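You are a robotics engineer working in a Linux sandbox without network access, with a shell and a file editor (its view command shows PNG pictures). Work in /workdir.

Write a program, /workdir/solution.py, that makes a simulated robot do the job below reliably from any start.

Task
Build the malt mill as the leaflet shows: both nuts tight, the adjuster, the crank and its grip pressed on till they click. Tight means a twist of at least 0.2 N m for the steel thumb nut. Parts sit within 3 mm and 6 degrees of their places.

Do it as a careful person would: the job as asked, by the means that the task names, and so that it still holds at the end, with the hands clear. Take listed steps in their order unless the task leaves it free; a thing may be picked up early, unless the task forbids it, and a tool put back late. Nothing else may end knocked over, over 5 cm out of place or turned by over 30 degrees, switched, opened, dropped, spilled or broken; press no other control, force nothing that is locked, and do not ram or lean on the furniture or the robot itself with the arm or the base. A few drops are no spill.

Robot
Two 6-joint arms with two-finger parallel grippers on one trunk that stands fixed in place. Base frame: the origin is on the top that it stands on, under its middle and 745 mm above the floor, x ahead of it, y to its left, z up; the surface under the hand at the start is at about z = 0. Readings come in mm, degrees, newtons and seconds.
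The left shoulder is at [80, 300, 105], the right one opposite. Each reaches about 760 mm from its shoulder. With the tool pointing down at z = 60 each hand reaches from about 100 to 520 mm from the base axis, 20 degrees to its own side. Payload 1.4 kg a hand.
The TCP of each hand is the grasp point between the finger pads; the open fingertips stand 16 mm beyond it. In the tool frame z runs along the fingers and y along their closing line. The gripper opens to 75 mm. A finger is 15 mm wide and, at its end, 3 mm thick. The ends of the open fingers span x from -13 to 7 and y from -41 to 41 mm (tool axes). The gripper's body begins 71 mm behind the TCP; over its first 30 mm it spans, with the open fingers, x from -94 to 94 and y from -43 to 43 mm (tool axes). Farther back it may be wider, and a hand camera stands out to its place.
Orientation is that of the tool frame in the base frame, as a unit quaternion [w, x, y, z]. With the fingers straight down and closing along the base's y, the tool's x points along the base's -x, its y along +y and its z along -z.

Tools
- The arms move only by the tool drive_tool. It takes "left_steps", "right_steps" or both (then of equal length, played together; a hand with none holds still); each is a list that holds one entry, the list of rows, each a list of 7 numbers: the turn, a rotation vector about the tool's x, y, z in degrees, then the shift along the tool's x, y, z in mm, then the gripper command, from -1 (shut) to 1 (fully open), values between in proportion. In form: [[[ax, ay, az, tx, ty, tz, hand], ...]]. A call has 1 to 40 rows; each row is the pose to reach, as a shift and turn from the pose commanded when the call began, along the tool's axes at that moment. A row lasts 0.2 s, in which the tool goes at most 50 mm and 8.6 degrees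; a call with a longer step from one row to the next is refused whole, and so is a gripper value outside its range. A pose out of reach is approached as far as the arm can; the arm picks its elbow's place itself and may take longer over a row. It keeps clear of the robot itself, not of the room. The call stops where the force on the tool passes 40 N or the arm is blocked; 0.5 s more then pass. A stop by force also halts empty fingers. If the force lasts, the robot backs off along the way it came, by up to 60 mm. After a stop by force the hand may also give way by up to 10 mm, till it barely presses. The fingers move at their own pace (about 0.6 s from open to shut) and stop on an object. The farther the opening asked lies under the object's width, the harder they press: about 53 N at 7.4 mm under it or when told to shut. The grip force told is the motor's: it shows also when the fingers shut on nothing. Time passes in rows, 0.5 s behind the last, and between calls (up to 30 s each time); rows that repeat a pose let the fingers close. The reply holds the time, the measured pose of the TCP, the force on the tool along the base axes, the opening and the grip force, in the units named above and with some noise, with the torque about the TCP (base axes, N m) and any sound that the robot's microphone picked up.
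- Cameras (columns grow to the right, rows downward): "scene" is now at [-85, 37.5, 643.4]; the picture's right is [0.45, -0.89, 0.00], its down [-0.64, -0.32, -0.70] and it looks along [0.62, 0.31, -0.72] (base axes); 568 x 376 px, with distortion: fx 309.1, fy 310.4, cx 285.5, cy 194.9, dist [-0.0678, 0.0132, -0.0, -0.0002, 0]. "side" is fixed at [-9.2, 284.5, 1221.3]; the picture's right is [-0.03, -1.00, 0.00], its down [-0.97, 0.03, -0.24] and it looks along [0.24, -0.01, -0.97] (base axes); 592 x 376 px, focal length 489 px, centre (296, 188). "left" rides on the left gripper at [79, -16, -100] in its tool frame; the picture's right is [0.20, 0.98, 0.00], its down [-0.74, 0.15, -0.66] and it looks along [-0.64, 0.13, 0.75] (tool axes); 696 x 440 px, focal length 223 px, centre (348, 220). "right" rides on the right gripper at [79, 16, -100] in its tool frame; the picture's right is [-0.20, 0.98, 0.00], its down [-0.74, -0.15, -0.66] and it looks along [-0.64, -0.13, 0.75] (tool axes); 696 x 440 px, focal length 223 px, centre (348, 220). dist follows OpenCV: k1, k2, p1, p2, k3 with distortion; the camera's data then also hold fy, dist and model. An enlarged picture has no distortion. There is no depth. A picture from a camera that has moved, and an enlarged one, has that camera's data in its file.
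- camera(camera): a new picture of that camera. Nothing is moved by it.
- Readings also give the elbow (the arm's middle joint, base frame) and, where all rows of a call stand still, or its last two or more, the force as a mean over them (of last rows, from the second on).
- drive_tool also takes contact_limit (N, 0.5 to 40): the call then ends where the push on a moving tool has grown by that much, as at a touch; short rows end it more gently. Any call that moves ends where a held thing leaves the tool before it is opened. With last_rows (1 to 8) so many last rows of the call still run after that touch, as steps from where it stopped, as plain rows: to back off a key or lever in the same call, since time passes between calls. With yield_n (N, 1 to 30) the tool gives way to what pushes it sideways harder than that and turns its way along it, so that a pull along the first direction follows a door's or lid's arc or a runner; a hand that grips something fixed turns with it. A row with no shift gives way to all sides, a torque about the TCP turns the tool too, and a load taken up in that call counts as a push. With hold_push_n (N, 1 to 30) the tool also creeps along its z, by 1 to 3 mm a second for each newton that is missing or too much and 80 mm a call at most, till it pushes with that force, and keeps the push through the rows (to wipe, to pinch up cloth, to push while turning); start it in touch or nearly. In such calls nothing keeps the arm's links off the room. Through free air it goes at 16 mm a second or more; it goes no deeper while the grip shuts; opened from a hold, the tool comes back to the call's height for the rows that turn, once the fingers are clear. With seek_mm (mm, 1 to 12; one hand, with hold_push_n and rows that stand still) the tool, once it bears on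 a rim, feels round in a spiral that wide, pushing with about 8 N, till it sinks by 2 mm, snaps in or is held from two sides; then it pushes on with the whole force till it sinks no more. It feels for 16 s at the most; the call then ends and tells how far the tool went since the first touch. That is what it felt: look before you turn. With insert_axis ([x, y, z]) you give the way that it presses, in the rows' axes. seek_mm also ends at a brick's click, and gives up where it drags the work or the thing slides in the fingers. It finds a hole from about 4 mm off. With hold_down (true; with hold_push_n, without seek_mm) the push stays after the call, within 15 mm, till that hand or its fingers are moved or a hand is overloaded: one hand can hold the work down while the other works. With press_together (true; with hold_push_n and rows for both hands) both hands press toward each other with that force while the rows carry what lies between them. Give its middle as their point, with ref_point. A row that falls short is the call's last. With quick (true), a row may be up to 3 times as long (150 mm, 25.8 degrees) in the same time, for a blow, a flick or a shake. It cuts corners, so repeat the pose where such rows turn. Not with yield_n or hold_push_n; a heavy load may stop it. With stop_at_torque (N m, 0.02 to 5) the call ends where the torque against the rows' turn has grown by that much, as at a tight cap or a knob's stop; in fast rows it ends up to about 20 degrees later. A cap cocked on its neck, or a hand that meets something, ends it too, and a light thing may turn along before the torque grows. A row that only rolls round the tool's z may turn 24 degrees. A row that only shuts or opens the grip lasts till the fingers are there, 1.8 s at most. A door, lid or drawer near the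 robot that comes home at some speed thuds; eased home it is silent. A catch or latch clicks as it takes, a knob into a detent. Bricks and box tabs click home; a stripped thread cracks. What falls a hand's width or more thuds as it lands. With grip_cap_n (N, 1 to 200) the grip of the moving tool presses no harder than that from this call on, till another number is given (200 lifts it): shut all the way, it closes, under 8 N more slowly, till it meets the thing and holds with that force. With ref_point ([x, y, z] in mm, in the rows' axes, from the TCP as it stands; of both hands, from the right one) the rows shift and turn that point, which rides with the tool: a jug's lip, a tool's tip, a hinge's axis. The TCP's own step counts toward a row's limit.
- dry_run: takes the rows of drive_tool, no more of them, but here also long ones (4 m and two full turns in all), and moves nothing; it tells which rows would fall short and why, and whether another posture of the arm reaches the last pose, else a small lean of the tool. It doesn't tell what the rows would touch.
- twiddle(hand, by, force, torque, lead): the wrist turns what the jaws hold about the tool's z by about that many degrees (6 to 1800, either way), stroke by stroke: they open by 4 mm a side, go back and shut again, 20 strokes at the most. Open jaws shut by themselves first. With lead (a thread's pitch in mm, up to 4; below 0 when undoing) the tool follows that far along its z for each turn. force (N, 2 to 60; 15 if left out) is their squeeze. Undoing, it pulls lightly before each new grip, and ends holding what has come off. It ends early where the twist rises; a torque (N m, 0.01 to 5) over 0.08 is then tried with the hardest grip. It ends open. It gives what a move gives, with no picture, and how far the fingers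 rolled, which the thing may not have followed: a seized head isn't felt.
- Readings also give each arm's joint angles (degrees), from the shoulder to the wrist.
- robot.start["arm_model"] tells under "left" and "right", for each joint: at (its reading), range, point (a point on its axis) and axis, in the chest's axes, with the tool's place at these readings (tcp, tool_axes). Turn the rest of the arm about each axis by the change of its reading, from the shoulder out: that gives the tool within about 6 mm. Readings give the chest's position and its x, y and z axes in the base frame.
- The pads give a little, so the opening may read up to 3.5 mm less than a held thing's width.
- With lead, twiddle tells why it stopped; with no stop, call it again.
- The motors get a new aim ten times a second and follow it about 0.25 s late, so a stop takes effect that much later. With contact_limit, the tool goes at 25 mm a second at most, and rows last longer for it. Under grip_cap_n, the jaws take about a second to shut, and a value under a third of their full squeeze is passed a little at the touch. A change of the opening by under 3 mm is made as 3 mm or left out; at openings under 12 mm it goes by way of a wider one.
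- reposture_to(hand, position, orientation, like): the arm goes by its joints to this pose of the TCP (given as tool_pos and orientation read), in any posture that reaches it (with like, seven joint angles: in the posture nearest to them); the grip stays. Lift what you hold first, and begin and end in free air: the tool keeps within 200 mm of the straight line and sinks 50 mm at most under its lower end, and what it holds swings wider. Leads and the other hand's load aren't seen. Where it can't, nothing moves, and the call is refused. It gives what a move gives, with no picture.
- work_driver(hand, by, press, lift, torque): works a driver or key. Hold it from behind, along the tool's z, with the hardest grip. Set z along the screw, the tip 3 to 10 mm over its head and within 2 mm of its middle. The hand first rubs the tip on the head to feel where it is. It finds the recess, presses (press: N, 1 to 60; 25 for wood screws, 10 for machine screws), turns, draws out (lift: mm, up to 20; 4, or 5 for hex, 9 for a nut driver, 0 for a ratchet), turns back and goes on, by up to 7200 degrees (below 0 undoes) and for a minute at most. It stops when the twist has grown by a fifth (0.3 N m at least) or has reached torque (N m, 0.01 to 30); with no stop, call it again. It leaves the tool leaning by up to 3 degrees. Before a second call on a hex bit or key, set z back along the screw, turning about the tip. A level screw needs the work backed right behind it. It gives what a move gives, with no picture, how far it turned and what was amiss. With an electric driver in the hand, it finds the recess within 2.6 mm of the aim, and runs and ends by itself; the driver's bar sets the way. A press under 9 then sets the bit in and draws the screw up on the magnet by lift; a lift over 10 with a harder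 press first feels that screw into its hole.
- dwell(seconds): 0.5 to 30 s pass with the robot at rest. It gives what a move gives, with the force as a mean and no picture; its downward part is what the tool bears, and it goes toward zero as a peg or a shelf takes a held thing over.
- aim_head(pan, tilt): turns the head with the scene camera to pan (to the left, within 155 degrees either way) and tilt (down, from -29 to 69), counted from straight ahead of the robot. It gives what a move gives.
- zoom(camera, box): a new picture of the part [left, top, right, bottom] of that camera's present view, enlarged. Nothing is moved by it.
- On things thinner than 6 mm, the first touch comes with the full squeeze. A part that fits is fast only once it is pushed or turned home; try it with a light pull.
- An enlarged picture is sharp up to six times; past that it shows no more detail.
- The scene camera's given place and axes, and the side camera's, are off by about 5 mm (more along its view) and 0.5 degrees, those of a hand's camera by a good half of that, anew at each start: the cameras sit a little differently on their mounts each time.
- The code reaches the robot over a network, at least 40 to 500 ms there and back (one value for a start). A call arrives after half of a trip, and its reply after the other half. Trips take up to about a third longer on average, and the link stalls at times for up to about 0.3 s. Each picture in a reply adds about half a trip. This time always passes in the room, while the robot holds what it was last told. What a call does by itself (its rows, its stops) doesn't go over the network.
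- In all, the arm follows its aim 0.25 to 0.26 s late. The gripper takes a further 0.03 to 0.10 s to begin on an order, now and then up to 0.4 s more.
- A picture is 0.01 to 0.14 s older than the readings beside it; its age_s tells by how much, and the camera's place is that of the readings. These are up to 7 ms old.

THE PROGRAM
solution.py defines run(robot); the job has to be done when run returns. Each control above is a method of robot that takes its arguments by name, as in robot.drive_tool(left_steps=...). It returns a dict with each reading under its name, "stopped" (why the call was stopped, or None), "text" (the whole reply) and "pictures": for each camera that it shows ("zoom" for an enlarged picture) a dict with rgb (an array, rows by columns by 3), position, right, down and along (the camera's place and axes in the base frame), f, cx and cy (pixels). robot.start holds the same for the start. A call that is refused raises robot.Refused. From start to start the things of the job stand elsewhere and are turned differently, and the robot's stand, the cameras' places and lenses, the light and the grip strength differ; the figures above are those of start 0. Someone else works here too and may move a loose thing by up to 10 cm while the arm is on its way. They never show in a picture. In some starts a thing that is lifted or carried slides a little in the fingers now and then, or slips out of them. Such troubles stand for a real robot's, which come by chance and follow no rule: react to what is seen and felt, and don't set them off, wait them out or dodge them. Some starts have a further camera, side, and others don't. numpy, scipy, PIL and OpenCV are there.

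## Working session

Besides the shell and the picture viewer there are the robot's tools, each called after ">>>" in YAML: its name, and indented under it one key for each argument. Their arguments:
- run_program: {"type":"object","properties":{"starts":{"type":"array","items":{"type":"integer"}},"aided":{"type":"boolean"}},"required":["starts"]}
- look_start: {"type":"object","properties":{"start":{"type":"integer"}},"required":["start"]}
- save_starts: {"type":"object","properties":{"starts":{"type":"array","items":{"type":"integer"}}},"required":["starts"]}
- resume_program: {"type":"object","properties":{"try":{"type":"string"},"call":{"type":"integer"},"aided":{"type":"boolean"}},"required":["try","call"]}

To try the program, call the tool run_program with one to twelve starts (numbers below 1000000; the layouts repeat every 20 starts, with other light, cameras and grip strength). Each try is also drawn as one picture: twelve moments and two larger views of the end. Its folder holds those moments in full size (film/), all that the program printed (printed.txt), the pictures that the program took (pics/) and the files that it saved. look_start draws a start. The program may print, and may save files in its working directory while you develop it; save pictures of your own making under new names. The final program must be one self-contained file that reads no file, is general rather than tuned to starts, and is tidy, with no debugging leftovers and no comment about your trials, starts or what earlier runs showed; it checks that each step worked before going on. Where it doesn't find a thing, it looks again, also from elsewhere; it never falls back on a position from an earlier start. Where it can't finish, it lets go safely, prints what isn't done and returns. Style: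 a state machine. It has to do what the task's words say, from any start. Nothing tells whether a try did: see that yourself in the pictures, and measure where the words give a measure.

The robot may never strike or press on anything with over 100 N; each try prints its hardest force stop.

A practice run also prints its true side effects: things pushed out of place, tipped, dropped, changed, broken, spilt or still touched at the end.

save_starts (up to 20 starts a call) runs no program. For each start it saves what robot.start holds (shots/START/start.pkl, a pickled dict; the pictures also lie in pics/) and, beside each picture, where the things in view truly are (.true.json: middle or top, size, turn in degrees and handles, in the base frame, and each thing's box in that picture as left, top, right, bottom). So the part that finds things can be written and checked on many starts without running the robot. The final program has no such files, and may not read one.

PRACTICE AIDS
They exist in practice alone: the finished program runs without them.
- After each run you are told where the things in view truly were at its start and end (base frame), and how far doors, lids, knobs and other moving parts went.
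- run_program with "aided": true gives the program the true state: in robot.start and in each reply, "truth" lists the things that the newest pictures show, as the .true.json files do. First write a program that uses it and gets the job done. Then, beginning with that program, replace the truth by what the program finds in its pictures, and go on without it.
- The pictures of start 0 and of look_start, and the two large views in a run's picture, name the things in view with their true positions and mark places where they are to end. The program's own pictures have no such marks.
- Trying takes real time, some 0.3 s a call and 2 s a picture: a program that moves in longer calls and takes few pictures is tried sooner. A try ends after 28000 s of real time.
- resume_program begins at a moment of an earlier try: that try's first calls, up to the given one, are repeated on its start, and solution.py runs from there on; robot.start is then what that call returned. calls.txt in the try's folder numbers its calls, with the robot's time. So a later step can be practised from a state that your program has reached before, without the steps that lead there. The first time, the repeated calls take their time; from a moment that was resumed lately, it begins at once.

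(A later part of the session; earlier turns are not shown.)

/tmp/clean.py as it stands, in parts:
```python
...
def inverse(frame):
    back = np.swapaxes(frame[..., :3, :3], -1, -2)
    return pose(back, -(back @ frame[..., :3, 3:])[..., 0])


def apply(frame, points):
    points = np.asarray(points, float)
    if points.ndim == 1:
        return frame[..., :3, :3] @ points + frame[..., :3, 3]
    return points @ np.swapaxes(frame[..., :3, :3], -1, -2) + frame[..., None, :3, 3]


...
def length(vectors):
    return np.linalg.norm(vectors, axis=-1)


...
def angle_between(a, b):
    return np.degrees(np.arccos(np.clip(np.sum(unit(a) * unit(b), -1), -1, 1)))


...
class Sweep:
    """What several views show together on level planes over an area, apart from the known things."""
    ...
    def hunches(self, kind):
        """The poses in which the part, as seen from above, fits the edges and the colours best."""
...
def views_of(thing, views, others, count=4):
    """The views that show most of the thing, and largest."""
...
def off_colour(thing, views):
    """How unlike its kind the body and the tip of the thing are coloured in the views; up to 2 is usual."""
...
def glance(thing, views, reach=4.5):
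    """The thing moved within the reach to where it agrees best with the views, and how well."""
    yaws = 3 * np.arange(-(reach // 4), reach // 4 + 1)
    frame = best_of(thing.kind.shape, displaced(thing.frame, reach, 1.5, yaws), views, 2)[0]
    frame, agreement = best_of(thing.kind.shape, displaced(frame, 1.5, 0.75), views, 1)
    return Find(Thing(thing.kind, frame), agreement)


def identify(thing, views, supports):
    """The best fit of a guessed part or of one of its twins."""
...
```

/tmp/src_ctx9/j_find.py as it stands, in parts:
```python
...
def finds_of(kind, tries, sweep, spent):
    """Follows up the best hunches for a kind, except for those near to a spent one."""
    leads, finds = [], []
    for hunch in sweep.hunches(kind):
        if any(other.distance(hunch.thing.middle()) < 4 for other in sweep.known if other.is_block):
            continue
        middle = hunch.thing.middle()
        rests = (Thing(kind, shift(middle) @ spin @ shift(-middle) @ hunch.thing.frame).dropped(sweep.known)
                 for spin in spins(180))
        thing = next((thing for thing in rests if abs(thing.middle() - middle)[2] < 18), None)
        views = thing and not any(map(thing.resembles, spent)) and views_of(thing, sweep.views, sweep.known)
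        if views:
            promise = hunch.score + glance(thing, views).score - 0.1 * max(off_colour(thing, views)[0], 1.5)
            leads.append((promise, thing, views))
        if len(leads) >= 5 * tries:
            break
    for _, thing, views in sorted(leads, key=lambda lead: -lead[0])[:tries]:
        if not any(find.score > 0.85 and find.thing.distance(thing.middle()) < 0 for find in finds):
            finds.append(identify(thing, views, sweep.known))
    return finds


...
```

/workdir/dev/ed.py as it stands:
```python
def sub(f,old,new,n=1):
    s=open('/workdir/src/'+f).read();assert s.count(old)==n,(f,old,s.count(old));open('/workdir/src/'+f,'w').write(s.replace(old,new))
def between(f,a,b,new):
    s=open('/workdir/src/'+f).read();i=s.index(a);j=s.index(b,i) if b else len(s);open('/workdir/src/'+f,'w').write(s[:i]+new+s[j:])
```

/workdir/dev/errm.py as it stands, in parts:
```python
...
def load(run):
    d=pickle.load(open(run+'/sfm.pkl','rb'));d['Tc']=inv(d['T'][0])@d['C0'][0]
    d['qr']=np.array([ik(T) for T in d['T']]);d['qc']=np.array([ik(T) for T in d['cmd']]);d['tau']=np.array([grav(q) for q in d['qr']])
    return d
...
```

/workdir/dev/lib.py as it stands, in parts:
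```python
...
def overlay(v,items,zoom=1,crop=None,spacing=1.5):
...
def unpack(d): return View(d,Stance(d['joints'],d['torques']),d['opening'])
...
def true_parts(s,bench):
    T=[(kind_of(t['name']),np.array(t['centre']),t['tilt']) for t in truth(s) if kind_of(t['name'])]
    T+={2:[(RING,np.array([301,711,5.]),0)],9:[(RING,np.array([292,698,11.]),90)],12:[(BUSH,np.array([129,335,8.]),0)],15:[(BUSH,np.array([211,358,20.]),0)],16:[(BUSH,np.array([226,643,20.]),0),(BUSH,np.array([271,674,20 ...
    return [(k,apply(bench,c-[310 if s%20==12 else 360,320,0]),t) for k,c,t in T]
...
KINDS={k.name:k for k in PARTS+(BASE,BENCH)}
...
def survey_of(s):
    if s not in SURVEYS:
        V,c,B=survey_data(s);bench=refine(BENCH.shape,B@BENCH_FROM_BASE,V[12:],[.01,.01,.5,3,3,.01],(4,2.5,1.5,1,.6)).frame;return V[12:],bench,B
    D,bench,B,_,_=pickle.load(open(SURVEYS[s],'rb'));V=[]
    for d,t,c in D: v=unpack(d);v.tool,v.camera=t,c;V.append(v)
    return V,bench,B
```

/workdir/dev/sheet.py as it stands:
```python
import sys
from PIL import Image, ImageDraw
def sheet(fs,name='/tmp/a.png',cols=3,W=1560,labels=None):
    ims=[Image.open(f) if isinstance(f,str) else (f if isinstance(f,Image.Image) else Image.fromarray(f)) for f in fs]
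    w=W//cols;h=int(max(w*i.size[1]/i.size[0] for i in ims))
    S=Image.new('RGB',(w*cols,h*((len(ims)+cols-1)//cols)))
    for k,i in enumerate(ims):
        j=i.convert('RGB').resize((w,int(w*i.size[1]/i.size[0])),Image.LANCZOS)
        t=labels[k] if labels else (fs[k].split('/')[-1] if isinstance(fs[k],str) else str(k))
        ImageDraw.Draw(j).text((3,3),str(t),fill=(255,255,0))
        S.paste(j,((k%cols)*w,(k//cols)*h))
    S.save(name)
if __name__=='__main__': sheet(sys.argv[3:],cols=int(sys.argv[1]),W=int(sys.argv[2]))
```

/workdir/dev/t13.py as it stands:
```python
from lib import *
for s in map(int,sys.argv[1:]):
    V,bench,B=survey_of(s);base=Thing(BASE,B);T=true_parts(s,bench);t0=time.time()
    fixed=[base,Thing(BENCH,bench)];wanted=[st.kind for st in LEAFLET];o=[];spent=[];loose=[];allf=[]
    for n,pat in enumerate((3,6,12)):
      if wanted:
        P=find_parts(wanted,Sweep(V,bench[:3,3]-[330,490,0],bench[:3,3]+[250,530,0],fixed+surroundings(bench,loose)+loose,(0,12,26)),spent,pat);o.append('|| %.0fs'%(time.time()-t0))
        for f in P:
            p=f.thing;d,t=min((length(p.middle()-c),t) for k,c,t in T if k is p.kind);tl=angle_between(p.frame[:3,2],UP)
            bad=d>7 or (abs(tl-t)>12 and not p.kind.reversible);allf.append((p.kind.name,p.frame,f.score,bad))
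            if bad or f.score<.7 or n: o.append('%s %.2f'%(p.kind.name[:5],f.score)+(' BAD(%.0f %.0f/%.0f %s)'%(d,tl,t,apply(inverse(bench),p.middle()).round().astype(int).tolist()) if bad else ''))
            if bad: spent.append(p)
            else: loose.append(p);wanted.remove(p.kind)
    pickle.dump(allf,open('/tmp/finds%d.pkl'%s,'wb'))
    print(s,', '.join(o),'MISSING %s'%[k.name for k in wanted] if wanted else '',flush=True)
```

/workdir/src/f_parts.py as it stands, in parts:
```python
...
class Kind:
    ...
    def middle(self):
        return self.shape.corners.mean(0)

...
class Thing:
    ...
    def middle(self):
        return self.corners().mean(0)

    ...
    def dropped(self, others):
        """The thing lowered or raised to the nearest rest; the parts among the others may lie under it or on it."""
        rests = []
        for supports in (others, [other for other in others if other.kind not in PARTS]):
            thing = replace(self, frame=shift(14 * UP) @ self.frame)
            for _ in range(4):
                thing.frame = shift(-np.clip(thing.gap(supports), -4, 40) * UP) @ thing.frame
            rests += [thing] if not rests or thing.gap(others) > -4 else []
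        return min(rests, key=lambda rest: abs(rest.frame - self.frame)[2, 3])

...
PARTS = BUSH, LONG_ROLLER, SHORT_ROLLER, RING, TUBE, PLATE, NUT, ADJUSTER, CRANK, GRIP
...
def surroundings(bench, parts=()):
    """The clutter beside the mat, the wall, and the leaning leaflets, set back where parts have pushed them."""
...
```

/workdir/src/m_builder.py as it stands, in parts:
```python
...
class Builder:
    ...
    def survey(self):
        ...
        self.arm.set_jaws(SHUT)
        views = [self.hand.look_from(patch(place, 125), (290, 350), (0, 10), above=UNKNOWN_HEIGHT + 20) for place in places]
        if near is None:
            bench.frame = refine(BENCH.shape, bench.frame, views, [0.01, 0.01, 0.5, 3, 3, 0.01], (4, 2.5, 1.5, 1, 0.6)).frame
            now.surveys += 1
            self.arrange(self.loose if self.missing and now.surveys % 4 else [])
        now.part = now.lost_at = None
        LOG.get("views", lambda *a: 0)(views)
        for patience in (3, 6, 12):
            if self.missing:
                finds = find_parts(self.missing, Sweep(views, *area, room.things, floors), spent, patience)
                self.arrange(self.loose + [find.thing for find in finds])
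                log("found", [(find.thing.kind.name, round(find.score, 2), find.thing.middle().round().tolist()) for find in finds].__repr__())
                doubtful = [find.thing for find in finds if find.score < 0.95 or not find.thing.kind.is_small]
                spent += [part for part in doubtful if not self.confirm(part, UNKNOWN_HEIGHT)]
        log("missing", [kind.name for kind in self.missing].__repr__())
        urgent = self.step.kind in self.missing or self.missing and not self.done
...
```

```bash
cd /workdir/dev; cat > t28.py <<'E'
from lib import *
import lib
for n in (1,2,3):
    D,bench,B,_,L=pickle.load(open('/workdir/runs/031_start408/survey%d.pkl'%n,'rb'));V=[]
    for d,t,c in D: v=unpack(d);v.tool,v.camera=t,c;V.append(v)
    loose=[Thing(KINDS[k],f) for k,f in pickle.load(open('/workdir/runs/031_start408/survey3.pkl','rb'))[4]]
    fixed=[Thing(BASE,B),Thing(BENCH,bench)]
    S=Sweep(V,bench[:3,3]-[330,490,0],bench[:3,3]+[250,530,0],fixed+surroundings(bench,loose)+loose,(0,12,26))
    H=S.hunches(BUSH);p=np.array([419,702,10.])
    print(n,[(i,round(h.score,2),h.thing.middle().round().tolist(),round(angle_between(h.thing.frame[:3,2],UP))) for i,h in enumerate(H) if length(h.thing.middle()-p)<20][:5])
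    print('  top',[(round(float(h.score),2),apply(inverse(bench),h.thing.middle()).round().astype(int).tolist()) for h in H[:14]])
    for i,h in enumerate(H):
        if length(h.thing.middle()-p)<8:
            t=h.thing.dropped(S.known);vs=views_of(t,V,S.known);print('   ',i,len(vs),t.middle().round(),glance(t,vs).score,off_colour(t,vs),identify(t,vs,S.known).score)
E
python t28.py
```

```text
1 [(23, np.float64(0.43), [419.0, 701.0, 10.0], 72), (103, np.float64(0.34), [421.0, 701.0, 8.0], 0), (186, np.float64(0.3), [423.0, 697.0, 20.0], 180)]
  top [(0.48, [190, -214, 22]), (0.47, [188, 524, 10]), (0.47, [180, 480, 36]), (0.47, [170, 118, 22]), (0.47, [186, 448, 36]), (0.46, [186, 496, 10]), (0.46, [170, 78, 22]), (0.46, [186, 504, 10]), (0.45, [190, -204, 22]), (0.45, [186, 488, 10]), (0.45, [165, -410, 36]), (0.44, [171, -416, 10]), (0.44, [170, 94, 22]), (0.44, [170, 102, 22])]
    23 3 [419. 701.  16.] 0.3268709119873106 (np.float64(1.1392254168930007), 0.0) 0.8590017086799319
    103 3 [421. 701.  13.] 0.2709962208449431 (np.float64(1.4081142209152886), 0.0) 0.8543938255196392
2 [(2, np.float64(0.45), [415.0, 697.0, 22.0], 72), (201, np.float64(0.28), [417.0, 703.0, 8.0], 0), (205, np.float64(0.26), [423.0, 701.0, 8.0], 180), (206, np.float64(0.25), [415.0, 703.0, 8.0], 180), (273, np.float64(0.14), [425.0, 699.0, 8.0], 0)]
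  top [(0.48, [189, -228, 22]), (0.47, [178, 202, 36]), (0.45, [61, 376, 22]), (0.45, [178, 216, 36]), (0.45, [129, -389, 22]), (0.45, [172, 514, 36]), (0.45, [198, -289, 36]), (0.44, [-83, -26, 10]), (0.44, [186, 216, 10]), (0.44, [178, 472, 36]), (0.44, [175, -228, 36]), (0.44, [178, 460, 36]), (0.44, [186, 200, 10]), (0.44, [178, 230, 36])]
    201 3 [417. 703.  10.] 0.2495741516915803 (np.float64(2.279041486229166), 0.0) 0.8124803164295878
    205 3 [423. 701.  20.] 0.20157418048605394 (np.float64(0.38631795226052446), 0.0) 0.36907715837308597
    206 3 [415. 703.  17.] 0.23131254728700187 (np.float64(1.7651050400556971), 0.0) 0.8003554504447349
    273 3 [425. 699.  19.] 0.16586764120938524 (np.float64(1.8027717063470121), 0.0) 0.3677605052181428
3 [(1, np.float64(0.46), [419.0, 701.0, 10.0], 72), (4, np.float64(0.45), [410.0, 701.0, 10.0], 72), (108, np.float64(0.34), [417.0, 703.0, 8.0], 0), (157, np.float64(0.3), [423.0, 701.0, 8.0], 180), (303, np.float64(0.13), [427.0, 717.0, 8.0], 180)]
  top [(0.47, [-88, 52, 22]), (0.46, [65, 380, 10]), (0.46, [169, -198, 36]), (0.46, [-86, 64, 22]), (0.45, [56, 380, 10]), (0.44, [169, -156, 36]), (0.44, [169, -212, 36]), (0.44, [-26, -94, 22]), (0.43, [169, -220, 36]), (0.42, [81, 509, 36]), (0.42, [9, -385, 10]), (0.42, [173, -4, 22]), (0.42, [163, -28, 36]), (0.42, [186, 194, 10])]
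    1 3 [419. 701.  16.] 0.2844217382566814 (np.float64(1.5510389678458616), 0.0) 0.8968440935525283
    108 3 [417. 703.  10.] 0.24250319852418445 (np.float64(3.328656693642372), 0.0) 0.8911681655716907
    157 3 [423. 701.  20.] 0.216215813806785 (np.float64(0.7834603302568801), 0.0) 0.8950377225075564
```

```bash
cd /workdir/dev; cat > /tmp/e.py <<'E'
from ed import *
sub('f_parts.py','''        """The thing lowered or raised to the nearest rest; the parts among the others may lie under it or on it."""''','''        """The thing lowered or raised to the nearest rest; the others may lie under it, on it or against its side."""''')
sub('f_parts.py','''if other.kind not in PARTS]):
            thing = replace''','''if other.kind not in PARTS], []):
            thing = replace''')
E
PYTHONPATH=. python /tmp/e.py; (python t13.py 417 405 411 412 301 305 308 200 202 & python t13.py 408 414 415 416 302 307 312 203 204; wait)
```

```text
417 || 37s, long  0.67, end p 0.55, bush 0.32 BAD(437 75/0 [174, -320, 10]), || 46s, bush 0.86 
408 || 35s, long  0.63, crank 0.62 BAD(16 90/90 [-8, -222, 26]), bush 0.35 BAD(174 77/0 [173, 125, 9]), || 51s, crank 0.66, bush 0.56 BAD(478 78/0 [181, -229, 10]), || 65s, bush 0.61 BAD(455 78/0 [181, -205, 9]) MISSING ['bush']
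405 || 40s, crank 0.57 
414 || 42s 
411 || 36s, long  0.54, grip 0.52 BAD(7 87/105 [-179, -327, 23]), || 44s, grip 0.57 BAD(34 2/105 [-162, -336, 44]), || 55s, grip 0.41 BAD(253 91/105 [-190, -72, 18]) MISSING ['grip']
415 || 39s, bush 0.70, short 0.68, end p 0.57, || 47s, adjus 0.73 
412 || 38s 
416 || 38s 
301 || 41s, grip 0.65 
302 || 38s, short 0.64 
305 || 43s 
307 || 45s, grip 0.54 BAD(31 4/90 [-193, -216, 32]), || 54s, grip 0.46 BAD(281 82/90 [-7, -8, 48]), || 64s, grip 0.55 BAD(24 88/90 [-194, -217, 11]) MISSING ['grip']
308 || 37s, end p 0.55, bush 0.49 BAD(113 76/0 [-209, 505, 8]), || 47s, bush 0.71 BAD(136 77/0 [-247, 507, 9]), || 61s, bush 0.86 
312 || 41s 
200 || 44s, short 0.61 
203 || 41s, long  0.44 
202 || 37s, short 0.62 
204 || 38s, long  0.69, short 0.56, bush 0.56 
```

```bash
cd /workdir/dev; cat > t29.py <<'E'
from lib import *
import lib
def probe(s,kind,idx=0):
    V,bench,B=survey_of(s);T=[c for k,c,t in true_parts(s,bench) if k is kind]
    loose=[Thing(KINDS[k],f) for k,f,sc,bad in pickle.load(open('/tmp/finds%d.pkl'%s,'rb')) if not bad]
    p=max(T,key=lambda c:min([length(c-l.middle()) for l in loose if l.kind is kind]+[1e3]))
    fixed=[Thing(BASE,B),Thing(BENCH,bench)]
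    S=Sweep(V,bench[:3,3]-[330,490,0],bench[:3,3]+[250,530,0],fixed+surroundings(bench,loose)+loose,(0,12,26))
    H=S.hunches(kind);print(s,p.round());n=0;ims=[]
    for i,h in enumerate(H[:70]):
        t=h.thing.dropped(S.known);vs=views_of(t,V,S.known)
        if not vs: continue
        near=length(h.thing.middle()-p)<15
        pr=h.score+glance(t,vs).score-.1*max(off_colour(t,vs)[0],1.5)
        if near or pr>.55: print('   ','TRUE' if near else '    ',i,len(vs),h.thing.middle().round(),t.middle().round(),round(h.score,2),round(glance(t,vs).score,2),round(off_colour(t,vs)[0],1),'promise %.2f'%pr,near and identify(t,vs,S.known).score)
        if near and not ims: ims=[overlay(v,[t],4,3) for v in vs]
    return ims
sheet(probe(408,BUSH)+probe(307,GRIP)+probe(411,GRIP),cols=4,W=1400)
E
python t29.py
```

```text
408 [419. 701.  10.]
         1 1 [542. 845.  10.] [542. 845.  10.] 0.47 0.57 2.5 promise 0.79 False
         2 1 [534. 801.  36.] [534. 801.  10.] 0.47 0.41 2.5 promise 0.63 False
         3 2 [524. 439.  22.] [524. 439.  12.] 0.47 0.49 2.7 promise 0.69 False
         4 1 [540. 769.  36.] [540. 769.  10.] 0.47 0.5 2.6 promise 0.71 False
         5 1 [540. 817.  10.] [540. 817.  10.] 0.46 0.43 2.4 promise 0.65 False
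         6 2 [524. 399.  22.] [524. 399.  12.] 0.46 0.51 2.7 promise 0.69 False
         7 1 [540. 825.  10.] [540. 825.  10.] 0.46 0.43 2.4 promise 0.64 False
         9 1 [540. 809.  10.] [540. 809.  10.] 0.45 0.45 2.5 promise 0.65 False
         12 2 [524. 415.  22.] [524. 415.  12.] 0.44 0.42 2.8 promise 0.58 False
         13 2 [524. 423.  22.] [524. 423.  12.] 0.44 0.47 2.8 promise 0.63 False
         14 2 [530. 549.  36.] [530. 549.  10.] 0.44 0.4 2.8 promise 0.56 False
         15 2 [536. 529.  22.] [536. 529.  10.] 0.44 0.48 2.7 promise 0.65 False
         16 1 [528.  77.  36.] [528.  77.  20.] 0.44 0.54 3.0 promise 0.68 False
         18 1 [534. 835.  36.] [534. 835.  10.] 0.43 0.38 2.5 promise 0.56 False
    TRUE 23 3 [419. 701.  10.] [419. 701.  10.] 0.43 0.29 0.7 promise 0.57 0.8618024354164503
         25 1 [540. 785.  10.] [540. 785.  10.] 0.42 0.45 2.6 promise 0.61 False
         27 1 [536. 567.  22.] [536. 567.  10.] 0.42 0.5 2.6 promise 0.66 False
         28 2 [536. 505.  22.] [536. 505.  10.] 0.42 0.4 2.6 promise 0.56 False
         29 1 [534.  89.  10.] [534.  89.  10.] 0.42 0.57 3.4 promise 0.65 False
         31 2 [528. 127.  36.] [528. 127.  10.] 0.42 0.56 2.8 promise 0.69 False
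         32 2 [538. 545.  10.] [538. 545.  10.] 0.41 0.46 2.7 promise 0.61 False
         36 1 [540. 751.  36.] [540. 751.  26.] 0.4 0.51 2.8 promise 0.63 False
         49 2 [550. 161.  36.] [550. 161.  10.] 0.39 0.56 1.7 promise 0.78 False
         65 1 [532.  97.  22.] [532.  97.  10.] 0.38 0.56 2.9 promise 0.64 False
307 [148. 132.  12.]
         0 1 [150. 133.  38.] [150. 133.  11.] 0.58 0.65 0.8 promise 1.09 False
411 [197.  -9.  17.]
         0 2 [194. -10.  38.] [194. -10.  23.] 0.52 0.49 0.8 promise 0.87 False
```

View /tmp/a.png

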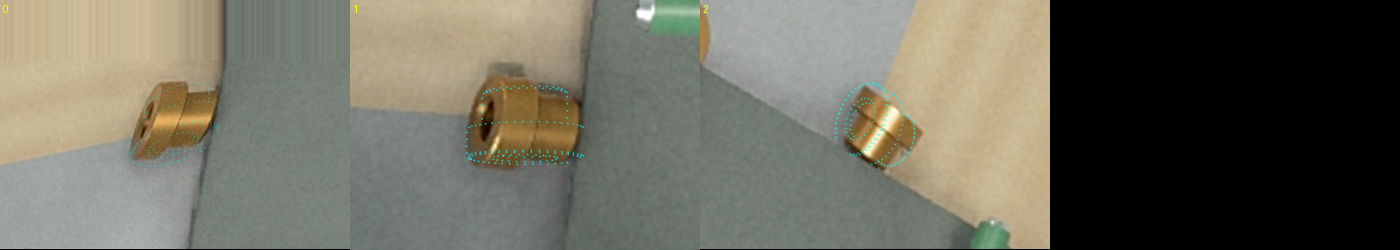

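```bash
cd /workdir/dev; grep -a "grip" ../runs/030_start307/log.txt | head -5 | sed 's/np.float64//g' | grep -o "('grip[^]]*\]\|study grip.*"; sed -i 's/near=length(h.thing.middle()-p)<15/near=length((h.thing.middle()-p)[:2])<15/; s/probe(408,BUSH)+//' t29.py; sed -i 's/if near and not ims: ims=\[overlay(v,\[t\],4,3) for v in vs\]/if near and not ims: ims=[overlay(v,[t,identify(t,vs,S.known).thing],4,2) for v in vs]/' t29.py; python t29.py
```

```text
('grip', (0.5), [164.0, 113.0, 13.0]
study grip grip 0.74 [ 17.9 17.4 177.9 25. -25.1 -2. ] #13 #14 @100
study grip grip 0.76 [-2.7 -0.8 0.6 -0.1 -0.2 3.3] #321 #322 @1162
307 [148. 132.  12.]
    TRUE 0 1 [150. 133.  38.] [150. 133.  11.] 0.58 0.65 0.8 promise 1.09 0.9339359311876586
    TRUE 7 1 [146. 141.  42.] [146. 141.  30.] 0.37 0.27 1.7 promise 0.47 0.036070755343220795
    TRUE 19 1 [144. 143.  42.] [144. 143.  30.] 0.34 0.26 1.4 promise 0.44 0.28260188250976237
411 [197.  -9.  17.]
    TRUE 0 2 [194. -10.  38.] [194. -10.  23.] 0.52 0.49 0.8 promise 0.87 0.5246519061289784
    TRUE 13 2 [186.  -6.  56.] [186.  -6.  30.] 0.32 0.16 1.0 promise 0.33 0.26777748933641865
    TRUE 17 2 [188.  -6.  56.] [188.  -6.  30.] 0.32 0.17 0.9 promise 0.34 -0.03347836508550438
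```

View /tmp/a.png

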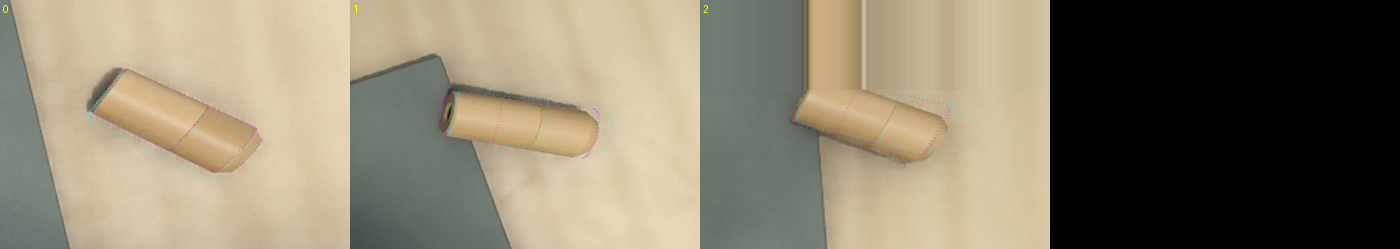

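```bash
cd /workdir/dev; cat > /tmp/e.py <<'E'
from ed import *
sub('j_find.py','- middle)[2] < 18), None)','- middle)[2] < 30), None)')
sub('j_find.py','- 0.1 * max(off_colour(thing, views)[0], 1.5)','- 0.15 * max(off_colour(thing, views)[0], 1.5)')
sub('m_builder.py','for patience in (3, 6, 12):','for patience in (3, 8, 24):')
E
PYTHONPATH=. python /tmp/e.py; sed -i 's/(3,6,12)/(3,8,24)/' t13.py; (python t13.py 307 408 308 417 210 211 214 215 216 219 & python f1.py 17 2>&1 | tail -3 | tail -c 600; wait); grep -a TROUBLE /tmp/log.txt | cut -c1-200
```

```text
307 || 39s 
408 || 34s, long  0.63, crank 0.62 BAD(16 90/90 [-8, -222, 26]), bush 0.62 BAD(131 76/73 [189, 421, 8]), || 51s, crank 0.66, bush 0.45 BAD(416 74/0 [201, -154, 10]), || 70s, bush 0.86 
308 || 34s, bush 0.71 BAD(136 77/0 [-247, 507, 9]), end p 0.55, || 43s, bush 0.59 BAD(204 75/0 [-84, 58, 44]), || 62s, bush 0.86 
417 || 40s, long  0.67, end p 0.55 
210 || 45s 
S 1078/0 | 13 CHECK 1098/1 | 13 PRESS 1100/0 | 13 CHECK 1120/1 | 14 INSPECT 1123/0 | 14 GRASP 1133/1 | 14 PUT_DOWN 1144/25 | 14 INSPECT 1166/3 | 14 GRASP 1172/1 | 14 PUT_DOWN 1184/23 | 14 INSPECT 1200/1 | 14 GRASP 1206/1 | 14 INSERT 1217/3 | 14 SEAT 1237/1 | 14 CHECK 1246/0 | 14 PRESS 1256/0 | 14 CHECK 1278/1 | 14 PRESS 1286/0 | 14 CHECK 1306/1 | 15 INSPECT 1315/0 | 15 GRASP 1323/1 | 15 INSERT 1339/8 | 15 SEAT 1366/0 | 15 CHECK 1384/0 | 15 PRESS 1395/0 | 15 SEAT 1403/3 | 15 CHECK 1420/0 | 15 PRESS 1431/0 | 15 SEAT 1441/3 | 15 CHECK 1459/0 | 16 PARK 1471/0 | The mill is built.
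16 DONE 1479/0 | 211 || 42s, short 0.69, bush 0.60 BAD(7 40/0 [-179, 394, 10]), end p 0.60, long  0.51, || 55s, bush 0.54 BAD(164 74/0 [-82, 59, 42]), || 77s, bush 0.46 
214 || 41s, long  0.55 
215 || 38s, long  0.67, end p 0.64 
216 || 38s, short 0.50 BAD(7 91/90 [107, 344, 22]), || 46s, || 58s MISSING ['short roller']
219 || 37s, end p 0.86 BAD(145 1/0 [-45, 0, 37]), || 44s, end p 0.72 
```

```bash
cd /workdir; ./go 16
```

```text
(no output)
```

>>> run_program:
  starts: [425,428,432,435,436,431,434,437]

```text
start 425: the program ran to its end; ended at 3098 s after 1340 calls; force stops 0; side effects: none; picture: runs/032_start425/film.png
truly, at the start (base frame, mm): bronze bush middle [323.0, 667.0, 20.0], turned -56.0 degrees; bronze bush middle [328.0, 465.0, 20.0], turned 8.0 degrees; bronze bush middle [229.0, 440.0, 20.0], turned -68.0 degrees; bronze bush middle [386.0, 482.0, 20.0], turned 145.0 degrees; long drive roller middle [469.0, 468.0, 28.0], turned 110.0 degrees; short idler roller middle [539.0, 636.0, 16.0], turned 1.0 degrees; white thrust ring middle [404.0, 658.0, 17.0], turned 79.0 degrees; black spacer tube middle [470.0, 150.0, 59.0], turned -90.0 degrees; white thrust ring middle [263.0, 545.0, 17.0], turned 65.0 degrees; black spacer tube middle [470.0, 80.0, 59.0], turned -90.0 degrees; red end plate middle [460.0, 320.0, 27.0], turned -90.0 degrees; steel thumb nut middle [398.0, 139.0, 20.0], turned 80.0 degrees; steel thumb nut middle [321.0, 27.0, 20.0], turned -67.0 degrees; yellow gap adjuster middle [421.0, 11.0, 20.0], turned 165.0 degrees; green crank middle [261.0, 72.0, 23.0], turned -8.0 degrees; wooden crank grip middle [442.0, 193.0, 23.0], turned 107.0 degrees
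truly, at the end (base frame, mm): bronze bush middle [314.0, 336.0, 144.0], turned -113.0 degrees; bronze bush middle [314.0, 335.0, 41.0], turned -158.0 degrees; bronze bush middle [314.0, 304.0, 41.0], turned -115.0 degrees; bronze bush middle [314.0, 303.0, 144.0], turned 135.0 degrees; long drive roller middle [314.0, 336.0, 106.0], turned 86.0 degrees; short idler roller middle [314.0, 303.0, 100.0], turned -23.0 degrees; white thrust ring middle [314.0, 336.0, 130.0], turned 51.0 degrees; black spacer tube middle [314.0, 260.0, 88.0], turned -42.0 degrees; white thrust ring middle [314.0, 304.0, 130.0], turned -72.0 degrees; black spacer tube middle [315.0, 380.0, 88.0], turned -102.0 degrees; red end plate middle [314.0, 319.0, 140.0], turned -90.0 degrees; steel thumb nut middle [315.0, 380.0, 153.0], turned 19.0 degrees; steel thumb nut middle [315.0, 260.0, 153.0], turned -67.0 degrees; yellow gap adjuster middle [314.0, 303.0, 163.0], turned 146.0 degrees; green crank middle [314.0, 387.0, 194.0], turned -90.0 degrees; wooden crank grip middle [315.0, 438.0, 223.0], turned 148.0 degrees
step 14: stopped in row 25 (left hand): the held thing left the tool; the commanded pose is now the measured one
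step 14: the adjuster is gone from its place
step 16: stopped in row 31 (left hand): the held thing left the tool; the commanded pose is now the measured one
step 16: the grip is not where it was
step 16: the grip is gone from its place
The mill is built.

start 428: the program ran to its end; ended at 2904 s after 1370 calls; force stops 0; side effects: none; picture: runs/032_start428/film.png
truly, at the start (base frame, mm): bronze bush middle [355.0, 689.0, 20.0], turned -24.0 degrees; bronze bush middle [391.0, 545.0, 20.0], turned 86.0 degrees; bronze bush middle [205.0, 726.0, 8.0], turned 27.0 degrees; bronze bush middle [425.0, 700.0, 10.0], turned 13.0 degrees; long drive roller middle [455.0, 612.0, 46.0], turned 0.0 degrees; short idler roller middle [545.0, 677.0, 16.0], turned 180.0 degrees; white thrust ring middle [231.0, 408.0, 17.0], turned -63.0 degrees; black spacer tube middle [470.0, 150.0, 59.0], turned -90.0 degrees; white thrust ring middle [248.0, 599.0, 17.0], turned -152.0 degrees; black spacer tube middle [470.0, 80.0, 59.0], turned -90.0 degrees; red end plate middle [460.0, 320.0, 27.0], turned -90.0 degrees; steel thumb nut middle [248.0, 83.0, 20.0], turned 45.0 degrees; steel thumb nut middle [326.0, 12.0, 20.0], turned -134.0 degrees; yellow gap adjuster middle [417.0, 168.0, 20.0], turned -126.0 degrees; green crank middle [338.0, 105.0, 23.0], turned -158.0 degrees; wooden crank grip middle [512.0, 59.0, 23.0], turned 34.0 degrees
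truly, at the end (base frame, mm): bronze bush middle [315.0, 338.0, 144.0], turned -68.0 degrees; bronze bush middle [315.0, 336.0, 41.0], turned 112.0 degrees; bronze bush middle [316.0, 304.0, 41.0], turned 111.0 degrees; bronze bush middle [316.0, 304.0, 144.0], turned -21.0 degrees; long drive roller middle [315.0, 337.0, 107.0], turned -9.0 degrees; short idler roller middle [316.0, 304.0, 100.0], turned -119.0 degrees; white thrust ring middle [315.0, 337.0, 130.0], turned -105.0 degrees; black spacer tube middle [316.0, 380.0, 88.0], turned -87.0 degrees; white thrust ring middle [317.0, 304.0, 130.0], turned -150.0 degrees; black spacer tube middle [315.0, 260.0, 88.0], turned -32.0 degrees; red end plate middle [315.0, 320.0, 140.0], turned -90.0 degrees; steel thumb nut middle [315.0, 380.0, 153.0], turned -13.0 degrees; steel thumb nut middle [315.0, 260.0, 153.0], turned -125.0 degrees; yellow gap adjuster middle [316.0, 304.0, 163.0], turned 31.0 degrees; green crank middle [316.0, 389.0, 194.0], turned -91.0 degrees; wooden crank grip middle [317.0, 440.0, 222.0], turned -172.0 degrees
step 15: the crank is gone from its place
The mill is built.

start 432: the program ran to its end; ended at 562 s after 291 calls; force stops 0; side effects: none; picture: runs/032_start432/film.png
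truly, at the start (base frame, mm): bronze bush middle [359.0, 666.0, 20.0], turned -1.0 degrees; bronze bush middle [129.0, 335.0, 8.0], turned 2.0 degrees; bronze bush middle [189.0, 632.0, 20.0], turned -1.0 degrees; bronze bush middle [372.0, 446.0, 20.0], turned -122.0 degrees; long drive roller middle [458.0, 634.0, 28.0], turned 35.0 degrees; short idler roller middle [459.0, 579.0, 28.0], turned -146.0 degrees; white thrust ring middle [196.0, 572.0, 17.0], turned -31.0 degrees; black spacer tube middle [420.0, 150.0, 59.0], turned -90.0 degrees; white thrust ring middle [274.0, 727.0, 5.0], turned 49.0 degrees; black spacer tube middle [420.0, 80.0, 59.0], turned -90.0 degrees; red end plate middle [410.0, 320.0, 27.0], turned -90.0 degrees; steel thumb nut middle [257.0, 82.0, 20.0], turned -114.0 degrees; steel thumb nut middle [271.0, 32.0, 20.0], turned -25.0 degrees; yellow gap adjuster middle [283.0, 176.0, 20.0], turned 31.0 degrees; green crank middle [320.0, 80.0, 46.0], turned 90.0 degrees; wooden crank grip middle [86.0, 66.0, 11.0], turned -17.0 degrees
truly, at the end (base frame, mm): bronze bush middle [359.0, 666.0, 20.0], turned -1.0 degrees; bronze bush middle [129.0, 335.0, 8.0], turned 2.0 degrees; bronze bush middle [189.0, 632.0, 20.0], turned -1.0 degrees; bronze bush middle [372.0, 446.0, 20.0], turned -122.0 degrees; long drive roller middle [458.0, 634.0, 28.0], turned 35.0 degrees; short idler roller middle [459.0, 579.0, 28.0], turned -146.0 degrees; white thrust ring middle [196.0, 572.0, 17.0], turned -31.0 degrees; black spacer tube middle [420.0, 150.0, 59.0], turned -90.0 degrees; white thrust ring middle [274.0, 727.0, 5.0], turned 49.0 degrees; black spacer tube middle [420.0, 80.0, 59.0], turned -90.0 degrees; red end plate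 middle [410.0, 320.0, 27.0], turned -90.0 degrees; steel thumb nut middle [257.0, 82.0, 20.0], turned -114.0 degrees; steel thumb nut middle [271.0, 32.0, 20.0], turned -25.0 degrees; yellow gap adjuster middle [283.0, 176.0, 20.0], turned 31.0 degrees; green crank middle [320.0, 80.0, 46.0], turned 90.0 degrees; wooden crank grip middle [86.0, 66.0, 11.0], turned -17.0 degrees
step 1: stopped in row 12 (left hand): the arm was blocked (arm near the robot's body); the commanded pose is now the measured one
step 1: the fingers do not get around the bush
step 1: the mill is not where it was
step 1: no bush is to be found
step 1: the robot refuses: row 1 steps farther than a row can; nothing moved
step 1: the robot refuses: row 1 steps farther than a row can; nothing moved
step 1: the robot refuses: row 1 steps farther than a row can; nothing moved
step 1: the robot refuses: row 1 steps farther than a row can; nothing moved
step 1: the robot refuses: row 1 steps farther than a row can; nothing moved
Not done: bush, bush, long roller, short roller, ring, ring, tube, tube, end plate, bush, bush, nut, nut, adjuster, crank, grip

start 435: the program ran to its end; ended at 3820 s after 1869 calls; force stops 0; side effects: none; picture: runs/032_start435/film.png
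truly, at the start (base frame, mm): bronze bush middle [355.0, 498.0, 20.0], turned -19.0 degrees; bronze bush middle [211.0, 358.0, 20.0], turned 77.0 degrees; bronze bush middle [418.0, 469.0, 20.0], turned -6.0 degrees; bronze bush middle [271.0, 610.0, 20.0], turned -3.0 degrees; long drive roller middle [444.0, 668.0, 28.0], turned -71.0 degrees; short idler roller middle [540.0, 514.0, 16.0], turned 1.0 degrees; white thrust ring middle [257.0, 555.0, 17.0], turned -88.0 degrees; black spacer tube middle [470.0, 150.0, 59.0], turned -90.0 degrees; white thrust ring middle [337.0, 627.0, 17.0], turned 143.0 degrees; black spacer tube middle [470.0, 80.0, 59.0], turned -90.0 degrees; red end plate middle [460.0, 320.0, 27.0], turned -90.0 degrees; steel thumb nut middle [416.0, 167.0, 20.0], turned -61.0 degrees; steel thumb nut middle [292.0, 44.0, 20.0], turned 61.0 degrees; yellow gap adjuster middle [332.0, 113.0, 20.0], turned -18.0 degrees; green crank middle [370.0, 80.0, 46.0], turned 90.0 degrees; wooden crank grip middle [511.0, 175.0, 23.0], turned -121.0 degrees
truly, at the end (base frame, mm): bronze bush middle [340.0, 357.0, 45.0], turned -136.0 degrees; bronze bush middle [344.0, 323.0, 147.0], turned -1.0 degrees; bronze bush middle [352.0, 327.0, 45.0], turned -70.0 degrees; bronze bush middle [332.0, 354.0, 147.0], turned -47.0 degrees; long drive roller middle [334.0, 355.0, 110.0], turned 152.0 degrees; short idler roller middle [347.0, 324.0, 104.0], turned 102.0 degrees; white thrust ring middle [333.0, 354.0, 133.0], turned 70.0 degrees; black spacer tube middle [321.0, 397.0, 92.0], turned -71.0 degrees; white thrust ring middle [345.0, 323.0, 133.0], turned 52.0 degrees; black spacer tube middle [364.0, 285.0, 92.0], turned 9.0 degrees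; red end plate middle [339.0, 340.0, 144.0], turned -69.0 degrees; steel thumb nut middle [359.0, 283.0, 156.0], turned -79.0 degrees; steel thumb nut middle [316.0, 395.0, 156.0], turned 28.0 degrees; yellow gap adjuster middle [342.0, 322.0, 166.0], turned 16.0 degrees; green crank middle [301.0, 310.0, 195.0], turned 57.0 degrees; wooden crank grip middle [272.0, 267.0, 220.0], turned -30.0 degrees
step 16: no grip is to be found
step 16: stopped in row 9 (left hand): the arm was blocked; the commanded pose is now the measured one
step 16: no grip is to be found
step 16: no grip is to be found
step 16: the crank is not to be seen on its shaft
step 16: no grip is to be found
step 16: the crank is not to be seen on its shaft
step 16: the crank is not to be seen on its shaft
step 16: the crank is not to be seen on its shaft
Not done: grip

start 436: the program ran to its end; ended at 2169 s after 1204 calls; force stops 0; side effects: none; picture: runs/032_start436/film.png
truly, at the start (base frame, mm): bronze bush middle [411.0, 531.0, 20.0], turned 96.0 degrees; bronze bush middle [350.0, 491.0, 20.0], turned 16.0 degrees; long drive roller middle [540.0, 536.0, 16.0], turned 1.0 degrees; short idler roller middle [468.0, 661.0, 28.0], turned 96.0 degrees; white thrust ring middle [419.0, 600.0, 17.0], turned 177.0 degrees; black spacer tube middle [470.0, 150.0, 59.0], turned -90.0 degrees; white thrust ring middle [213.0, 300.0, 17.0], turned 130.0 degrees; black spacer tube middle [470.0, 80.0, 59.0], turned -90.0 degrees; red end plate middle [460.0, 320.0, 27.0], turned -90.0 degrees; steel thumb nut middle [342.0, 102.0, 20.0], turned -9.0 degrees; steel thumb nut middle [297.0, 99.0, 20.0], turned -31.0 degrees; yellow gap adjuster middle [310.0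, 48.0, 20.0], turned -74.0 degrees; green crank middle [408.0, 80.0, 23.0], turned 93.0 degrees; wooden crank grip middle [476.0, -43.0, 23.0], turned 12.0 degrees; sugar drops carton middle [365.0, -270.0, 11.0], turned -86.0 degrees; gypsum pot middle [460.0, -225.0, 12.0], turned -90.0 degrees
truly, at the end (base frame, mm): bronze bush middle [315.0, 304.0, 41.0], turned 5.0 degrees; bronze bush middle [315.0, 304.0, 144.0], turned -37.0 degrees; bronze bush middle [315.0, 337.0, 144.0], turned 21.0 degrees; long drive roller middle [315.0, 337.0, 106.0], turned -66.0 degrees; short idler roller middle [315.0, 304.0, 100.0], turned 130.0 degrees; white thrust ring middle [316.0, 337.0, 130.0], turned 133.0 degrees; black spacer tube middle [315.0, 260.0, 88.0], turned -43.0 degrees; white thrust ring middle [315.0, 304.0, 130.0], turned -110.0 degrees; black spacer tube middle [315.0, 380.0, 88.0], turned -99.0 degrees; red end plate middle [315.0, 320.0, 140.0], turned -91.0 degrees; steel thumb nut middle [315.0, 260.0, 153.0], turned -92.0 degrees; steel thumb nut middle [315.0, 380.0, 153.0], turned -109.0 degrees; yellow gap adjuster middle [315.0, 304.0, 163.0], turned -41.0 degrees; green crank middle [316.0, 388.0, 194.0], turned -91.0 degrees; wooden crank grip middle [317.0, 439.0, 222.0], turned -167.0 degrees; sugar drops carton middle [365.0, -270.0, 11.0], turned -86.0 degrees
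The mill is built.

start 431: the program ran to its end; ended at 2648 s after 1144 calls; force stops 0; side effects: none; picture: runs/032_start431/film.png
truly, at the start (base frame, mm): bronze bush middle [250.0, 732.0, 8.0], turned -157.0 degrees; bronze bush middle [182.0, 707.0, 8.0], turned 98.0 degrees; bronze bush middle [345.0, 659.0, 20.0], turned 121.0 degrees; bronze bush middle [412.0, 470.0, 20.0], turned 10.0 degrees; long drive roller middle [438.0, 697.0, 72.0], turned 13.0 degrees; short idler roller middle [469.0, 455.0, 28.0], turned -80.0 degrees; white thrust ring middle [241.0, 526.0, 17.0], turned -14.0 degrees; black spacer tube middle [470.0, 150.0, 59.0], turned -90.0 degrees; white thrust ring middle [319.0, 522.0, 17.0], turned -8.0 degrees; black spacer tube middle [470.0, 80.0, 59.0], turned -90.0 degrees; red end plate middle [460.0, 320.0, 27.0], turned -90.0 degrees; steel thumb nut middle [362.0, 158.0, 20.0], turned -10.0 degrees; steel thumb nut middle [412.0, 3.0, 20.0], turned -17.0 degrees; yellow gap adjuster middle [300.0, 160.0, 20.0], turned -86.0 degrees; green crank middle [382.0, 79.0, 23.0], turned 12.0 degrees; wooden crank grip middle [180.0, -5.0, 17.0], turned -75.0 degrees
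truly, at the end (base frame, mm): bronze bush middle [337.0, 327.0, 41.0], turned -140.0 degrees; bronze bush middle [182.0, 707.0, 8.0], turned 98.0 degrees; bronze bush middle [347.0, 295.0, 41.0], turned -139.0 degrees; bronze bush middle [412.0, 470.0, 20.0], turned 10.0 degrees; long drive roller middle [337.0, 327.0, 106.0], turned -36.0 degrees; short idler roller middle [112.0, 279.0, 16.0], turned 177.0 degrees; white thrust ring middle [241.0, 526.0, 17.0], turned -14.0 degrees; black spacer tube middle [470.0, 150.0, 59.0], turned -90.0 degrees; white thrust ring middle [319.0, 522.0, 17.0], turned -8.0 degrees; black spacer tube middle [470.0, 80.0, 59.0], turned -90.0 degrees; red end plate middle [460.0, 320.0, 27.0], turned -90.0 degrees; steel thumb nut middle [362.0, 158.0, 20.0], turned -10.0 degrees; steel thumb nut middle [412.0, 3.0, 20.0], turned -17.0 degrees; yellow gap adjuster middle [300.0, 160.0, 20.0], turned -86.0 degrees; green crank middle [382.0, 79.0, 23.0], turned 12.0 degrees; wooden crank grip middle [180.0, -5.0, 17.0], turned -75.0 degrees
step 2: the bush does not go in
step 2: the seat of the bush is not where it was
step 3: the long roller is gone from its place
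step 4: no short roller is to be found
step 4: the short roller is gone from its place
step 4: the fingers do not get around the short roller
step 4: stopped in row 10 (left hand): the arm was blocked; the commanded pose is now the measured one
step 4: the short roller is gone from its place
step 4: no place to look from
step 4: no place to look from
step 4: the fingers do not get around the short roller
step 4: the fingers do not get around the short roller
Not done: short roller, ring, ring, tube, tube, end plate, bush, bush, nut, nut, adjuster, crank, grip

start 434: the program ran to its end; ended at 2656 s after 1179 calls; force stops 0; side effects: none; picture: runs/032_start434/film.png
truly, at the start (base frame, mm): bronze bush middle [354.0, 467.0, 20.0], turned 112.0 degrees; bronze bush middle [289.0, 686.0, 20.0], turned -2.0 degrees; bronze bush middle [401.0, 680.0, 20.0], turned 96.0 degrees; bronze bush middle [308.0, 468.0, 20.0], turned 87.0 degrees; long drive roller middle [476.0, 444.0, 28.0], turned 86.0 degrees; short idler roller middle [455.0, 653.0, 28.0], turned -87.0 degrees; white thrust ring middle [111.0, 725.0, 5.0], turned -63.0 degrees; black spacer tube middle [470.0, 150.0, 59.0], turned -90.0 degrees; white thrust ring middle [232.0, 570.0, 17.0], turned -70.0 degrees; black spacer tube middle [470.0, 80.0, 59.0], turned -90.0 degrees; red end plate middle [460.0, 320.0, 27.0], turned -90.0 degrees; steel thumb nut middle [429.0, 54.0, 20.0], turned 1.0 degrees; steel thumb nut middle [417.0, 124.0, 20.0], turned 169.0 degrees; yellow gap adjuster middle [338.0, 172.0, 20.0], turned 30.0 degrees; green crank middle [273.0, 75.0, 23.0], turned 65.0 degrees; wooden crank grip middle [446.0, 204.0, 24.0], turned 41.0 degrees
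truly, at the end (base frame, mm): bronze bush middle [315.0, 303.0, 144.0], turned 117.0 degrees; bronze bush middle [315.0, 304.0, 41.0], turned -130.0 degrees; bronze bush middle [316.0, 338.0, 144.0], turned 67.0 degrees; bronze bush middle [315.0, 337.0, 41.0], turned -88.0 degrees; long drive roller middle [315.0, 337.0, 106.0], turned -168.0 degrees; short idler roller middle [315.0, 304.0, 100.0], turned 93.0 degrees; white thrust ring middle [315.0, 304.0, 130.0], turned -163.0 degrees; black spacer tube middle [315.0, 381.0, 88.0], turned -104.0 degrees; white thrust ring middle [315.0, 338.0, 130.0], turned -96.0 degrees; black spacer tube middle [314.0, 260.0, 88.0], turned -34.0 degrees; red end plate middle [315.0, 321.0, 140.0], turned -91.0 degrees; steel thumb nut middle [315.0, 380.0, 153.0], turned -40.0 degrees; steel thumb nut middle [315.0, 260.0, 153.0], turned 142.0 degrees; yellow gap adjuster middle [315.0, 304.0, 163.0], turned 76.0 degrees; green crank middle [315.0, 389.0, 194.0], turned -89.0 degrees; wooden crank grip middle [314.0, 439.0, 223.0], turned -176.0 degrees
step 4: stopped in row 7 (left hand): the held thing left the tool; the commanded pose is now the measured one
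step 15: stopped in row 12 (left hand): the held thing left the tool; the commanded pose is now the measured one
The mill is built.

start 437: the program ran to its end; ended at 2561 s after 1203 calls; force stops 0; side effects: none; picture: runs/032_start437/film.png
truly, at the start (base frame, mm): bronze bush middle [219.0, 302.0, 20.0], turned 38.0 degrees; bronze bush middle [227.0, 700.0, 9.0], turned -40.0 degrees; bronze bush middle [360.0, 667.0, 20.0], turned -43.0 degrees; bronze bush middle [301.0, 727.0, 8.0], turned 179.0 degrees; long drive roller middle [463.0, 411.0, 34.0], turned 2.0 degrees; short idler roller middle [471.0, 676.0, 28.0], turned 126.0 degrees; white thrust ring middle [359.0, 577.0, 17.0], turned 82.0 degrees; black spacer tube middle [470.0, 150.0, 59.0], turned -90.0 degrees; white thrust ring middle [282.0, 532.0, 17.0], turned -142.0 degrees; black spacer tube middle [470.0, 80.0, 59.0], turned -90.0 degrees; red end plate middle [460.0, 310.0, 27.0], turned -90.0 degrees; steel thumb nut middle [321.0, 157.0, 20.0], turned -79.0 degrees; steel thumb nut middle [429.0, 168.0, 20.0], turned 151.0 degrees; yellow gap adjuster middle [262.0, 48.0, 20.0], turned 59.0 degrees; green crank middle [372.0, 149.0, 23.0], turned 92.0 degrees; wooden crank grip middle [207.0, 150.0, 23.0], turned -40.0 degrees
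truly, at the end (base frame, mm): bronze bush middle [316.0, 337.0, 144.0], turned -171.0 degrees; bronze bush middle [316.0, 304.0, 41.0], turned -177.0 degrees; bronze bush middle [316.0, 304.0, 144.0], turned -161.0 degrees; long drive roller middle [316.0, 336.0, 106.0], turned 133.0 degrees; short idler roller middle [316.0, 304.0, 100.0], turned 114.0 degrees; white thrust ring middle [316.0, 337.0, 130.0], turned 48.0 degrees; black spacer tube middle [316.0, 380.0, 88.0], turned -100.0 degrees; white thrust ring middle [316.0, 303.0, 130.0], turned -162.0 degrees; black spacer tube middle [315.0, 260.0, 88.0], turned -44.0 degrees; red end plate middle [316.0, 320.0, 140.0], turned -90.0 degrees; steel thumb nut middle [315.0, 380.0, 153.0], turned -147.0 degrees; steel thumb nut middle [315.0, 260.0, 153.0], turned 70.0 degrees; yellow gap adjuster middle [316.0, 304.0, 163.0], turned 88.0 degrees; green crank middle [316.0, 388.0, 194.0], turned -91.0 degrees; wooden crank grip middle [317.0, 438.0, 222.0], turned 129.0 degrees; sugar drops carton middle [365.0, -270.0, 11.0], turned -86.0 degrees
The mill is built.
```

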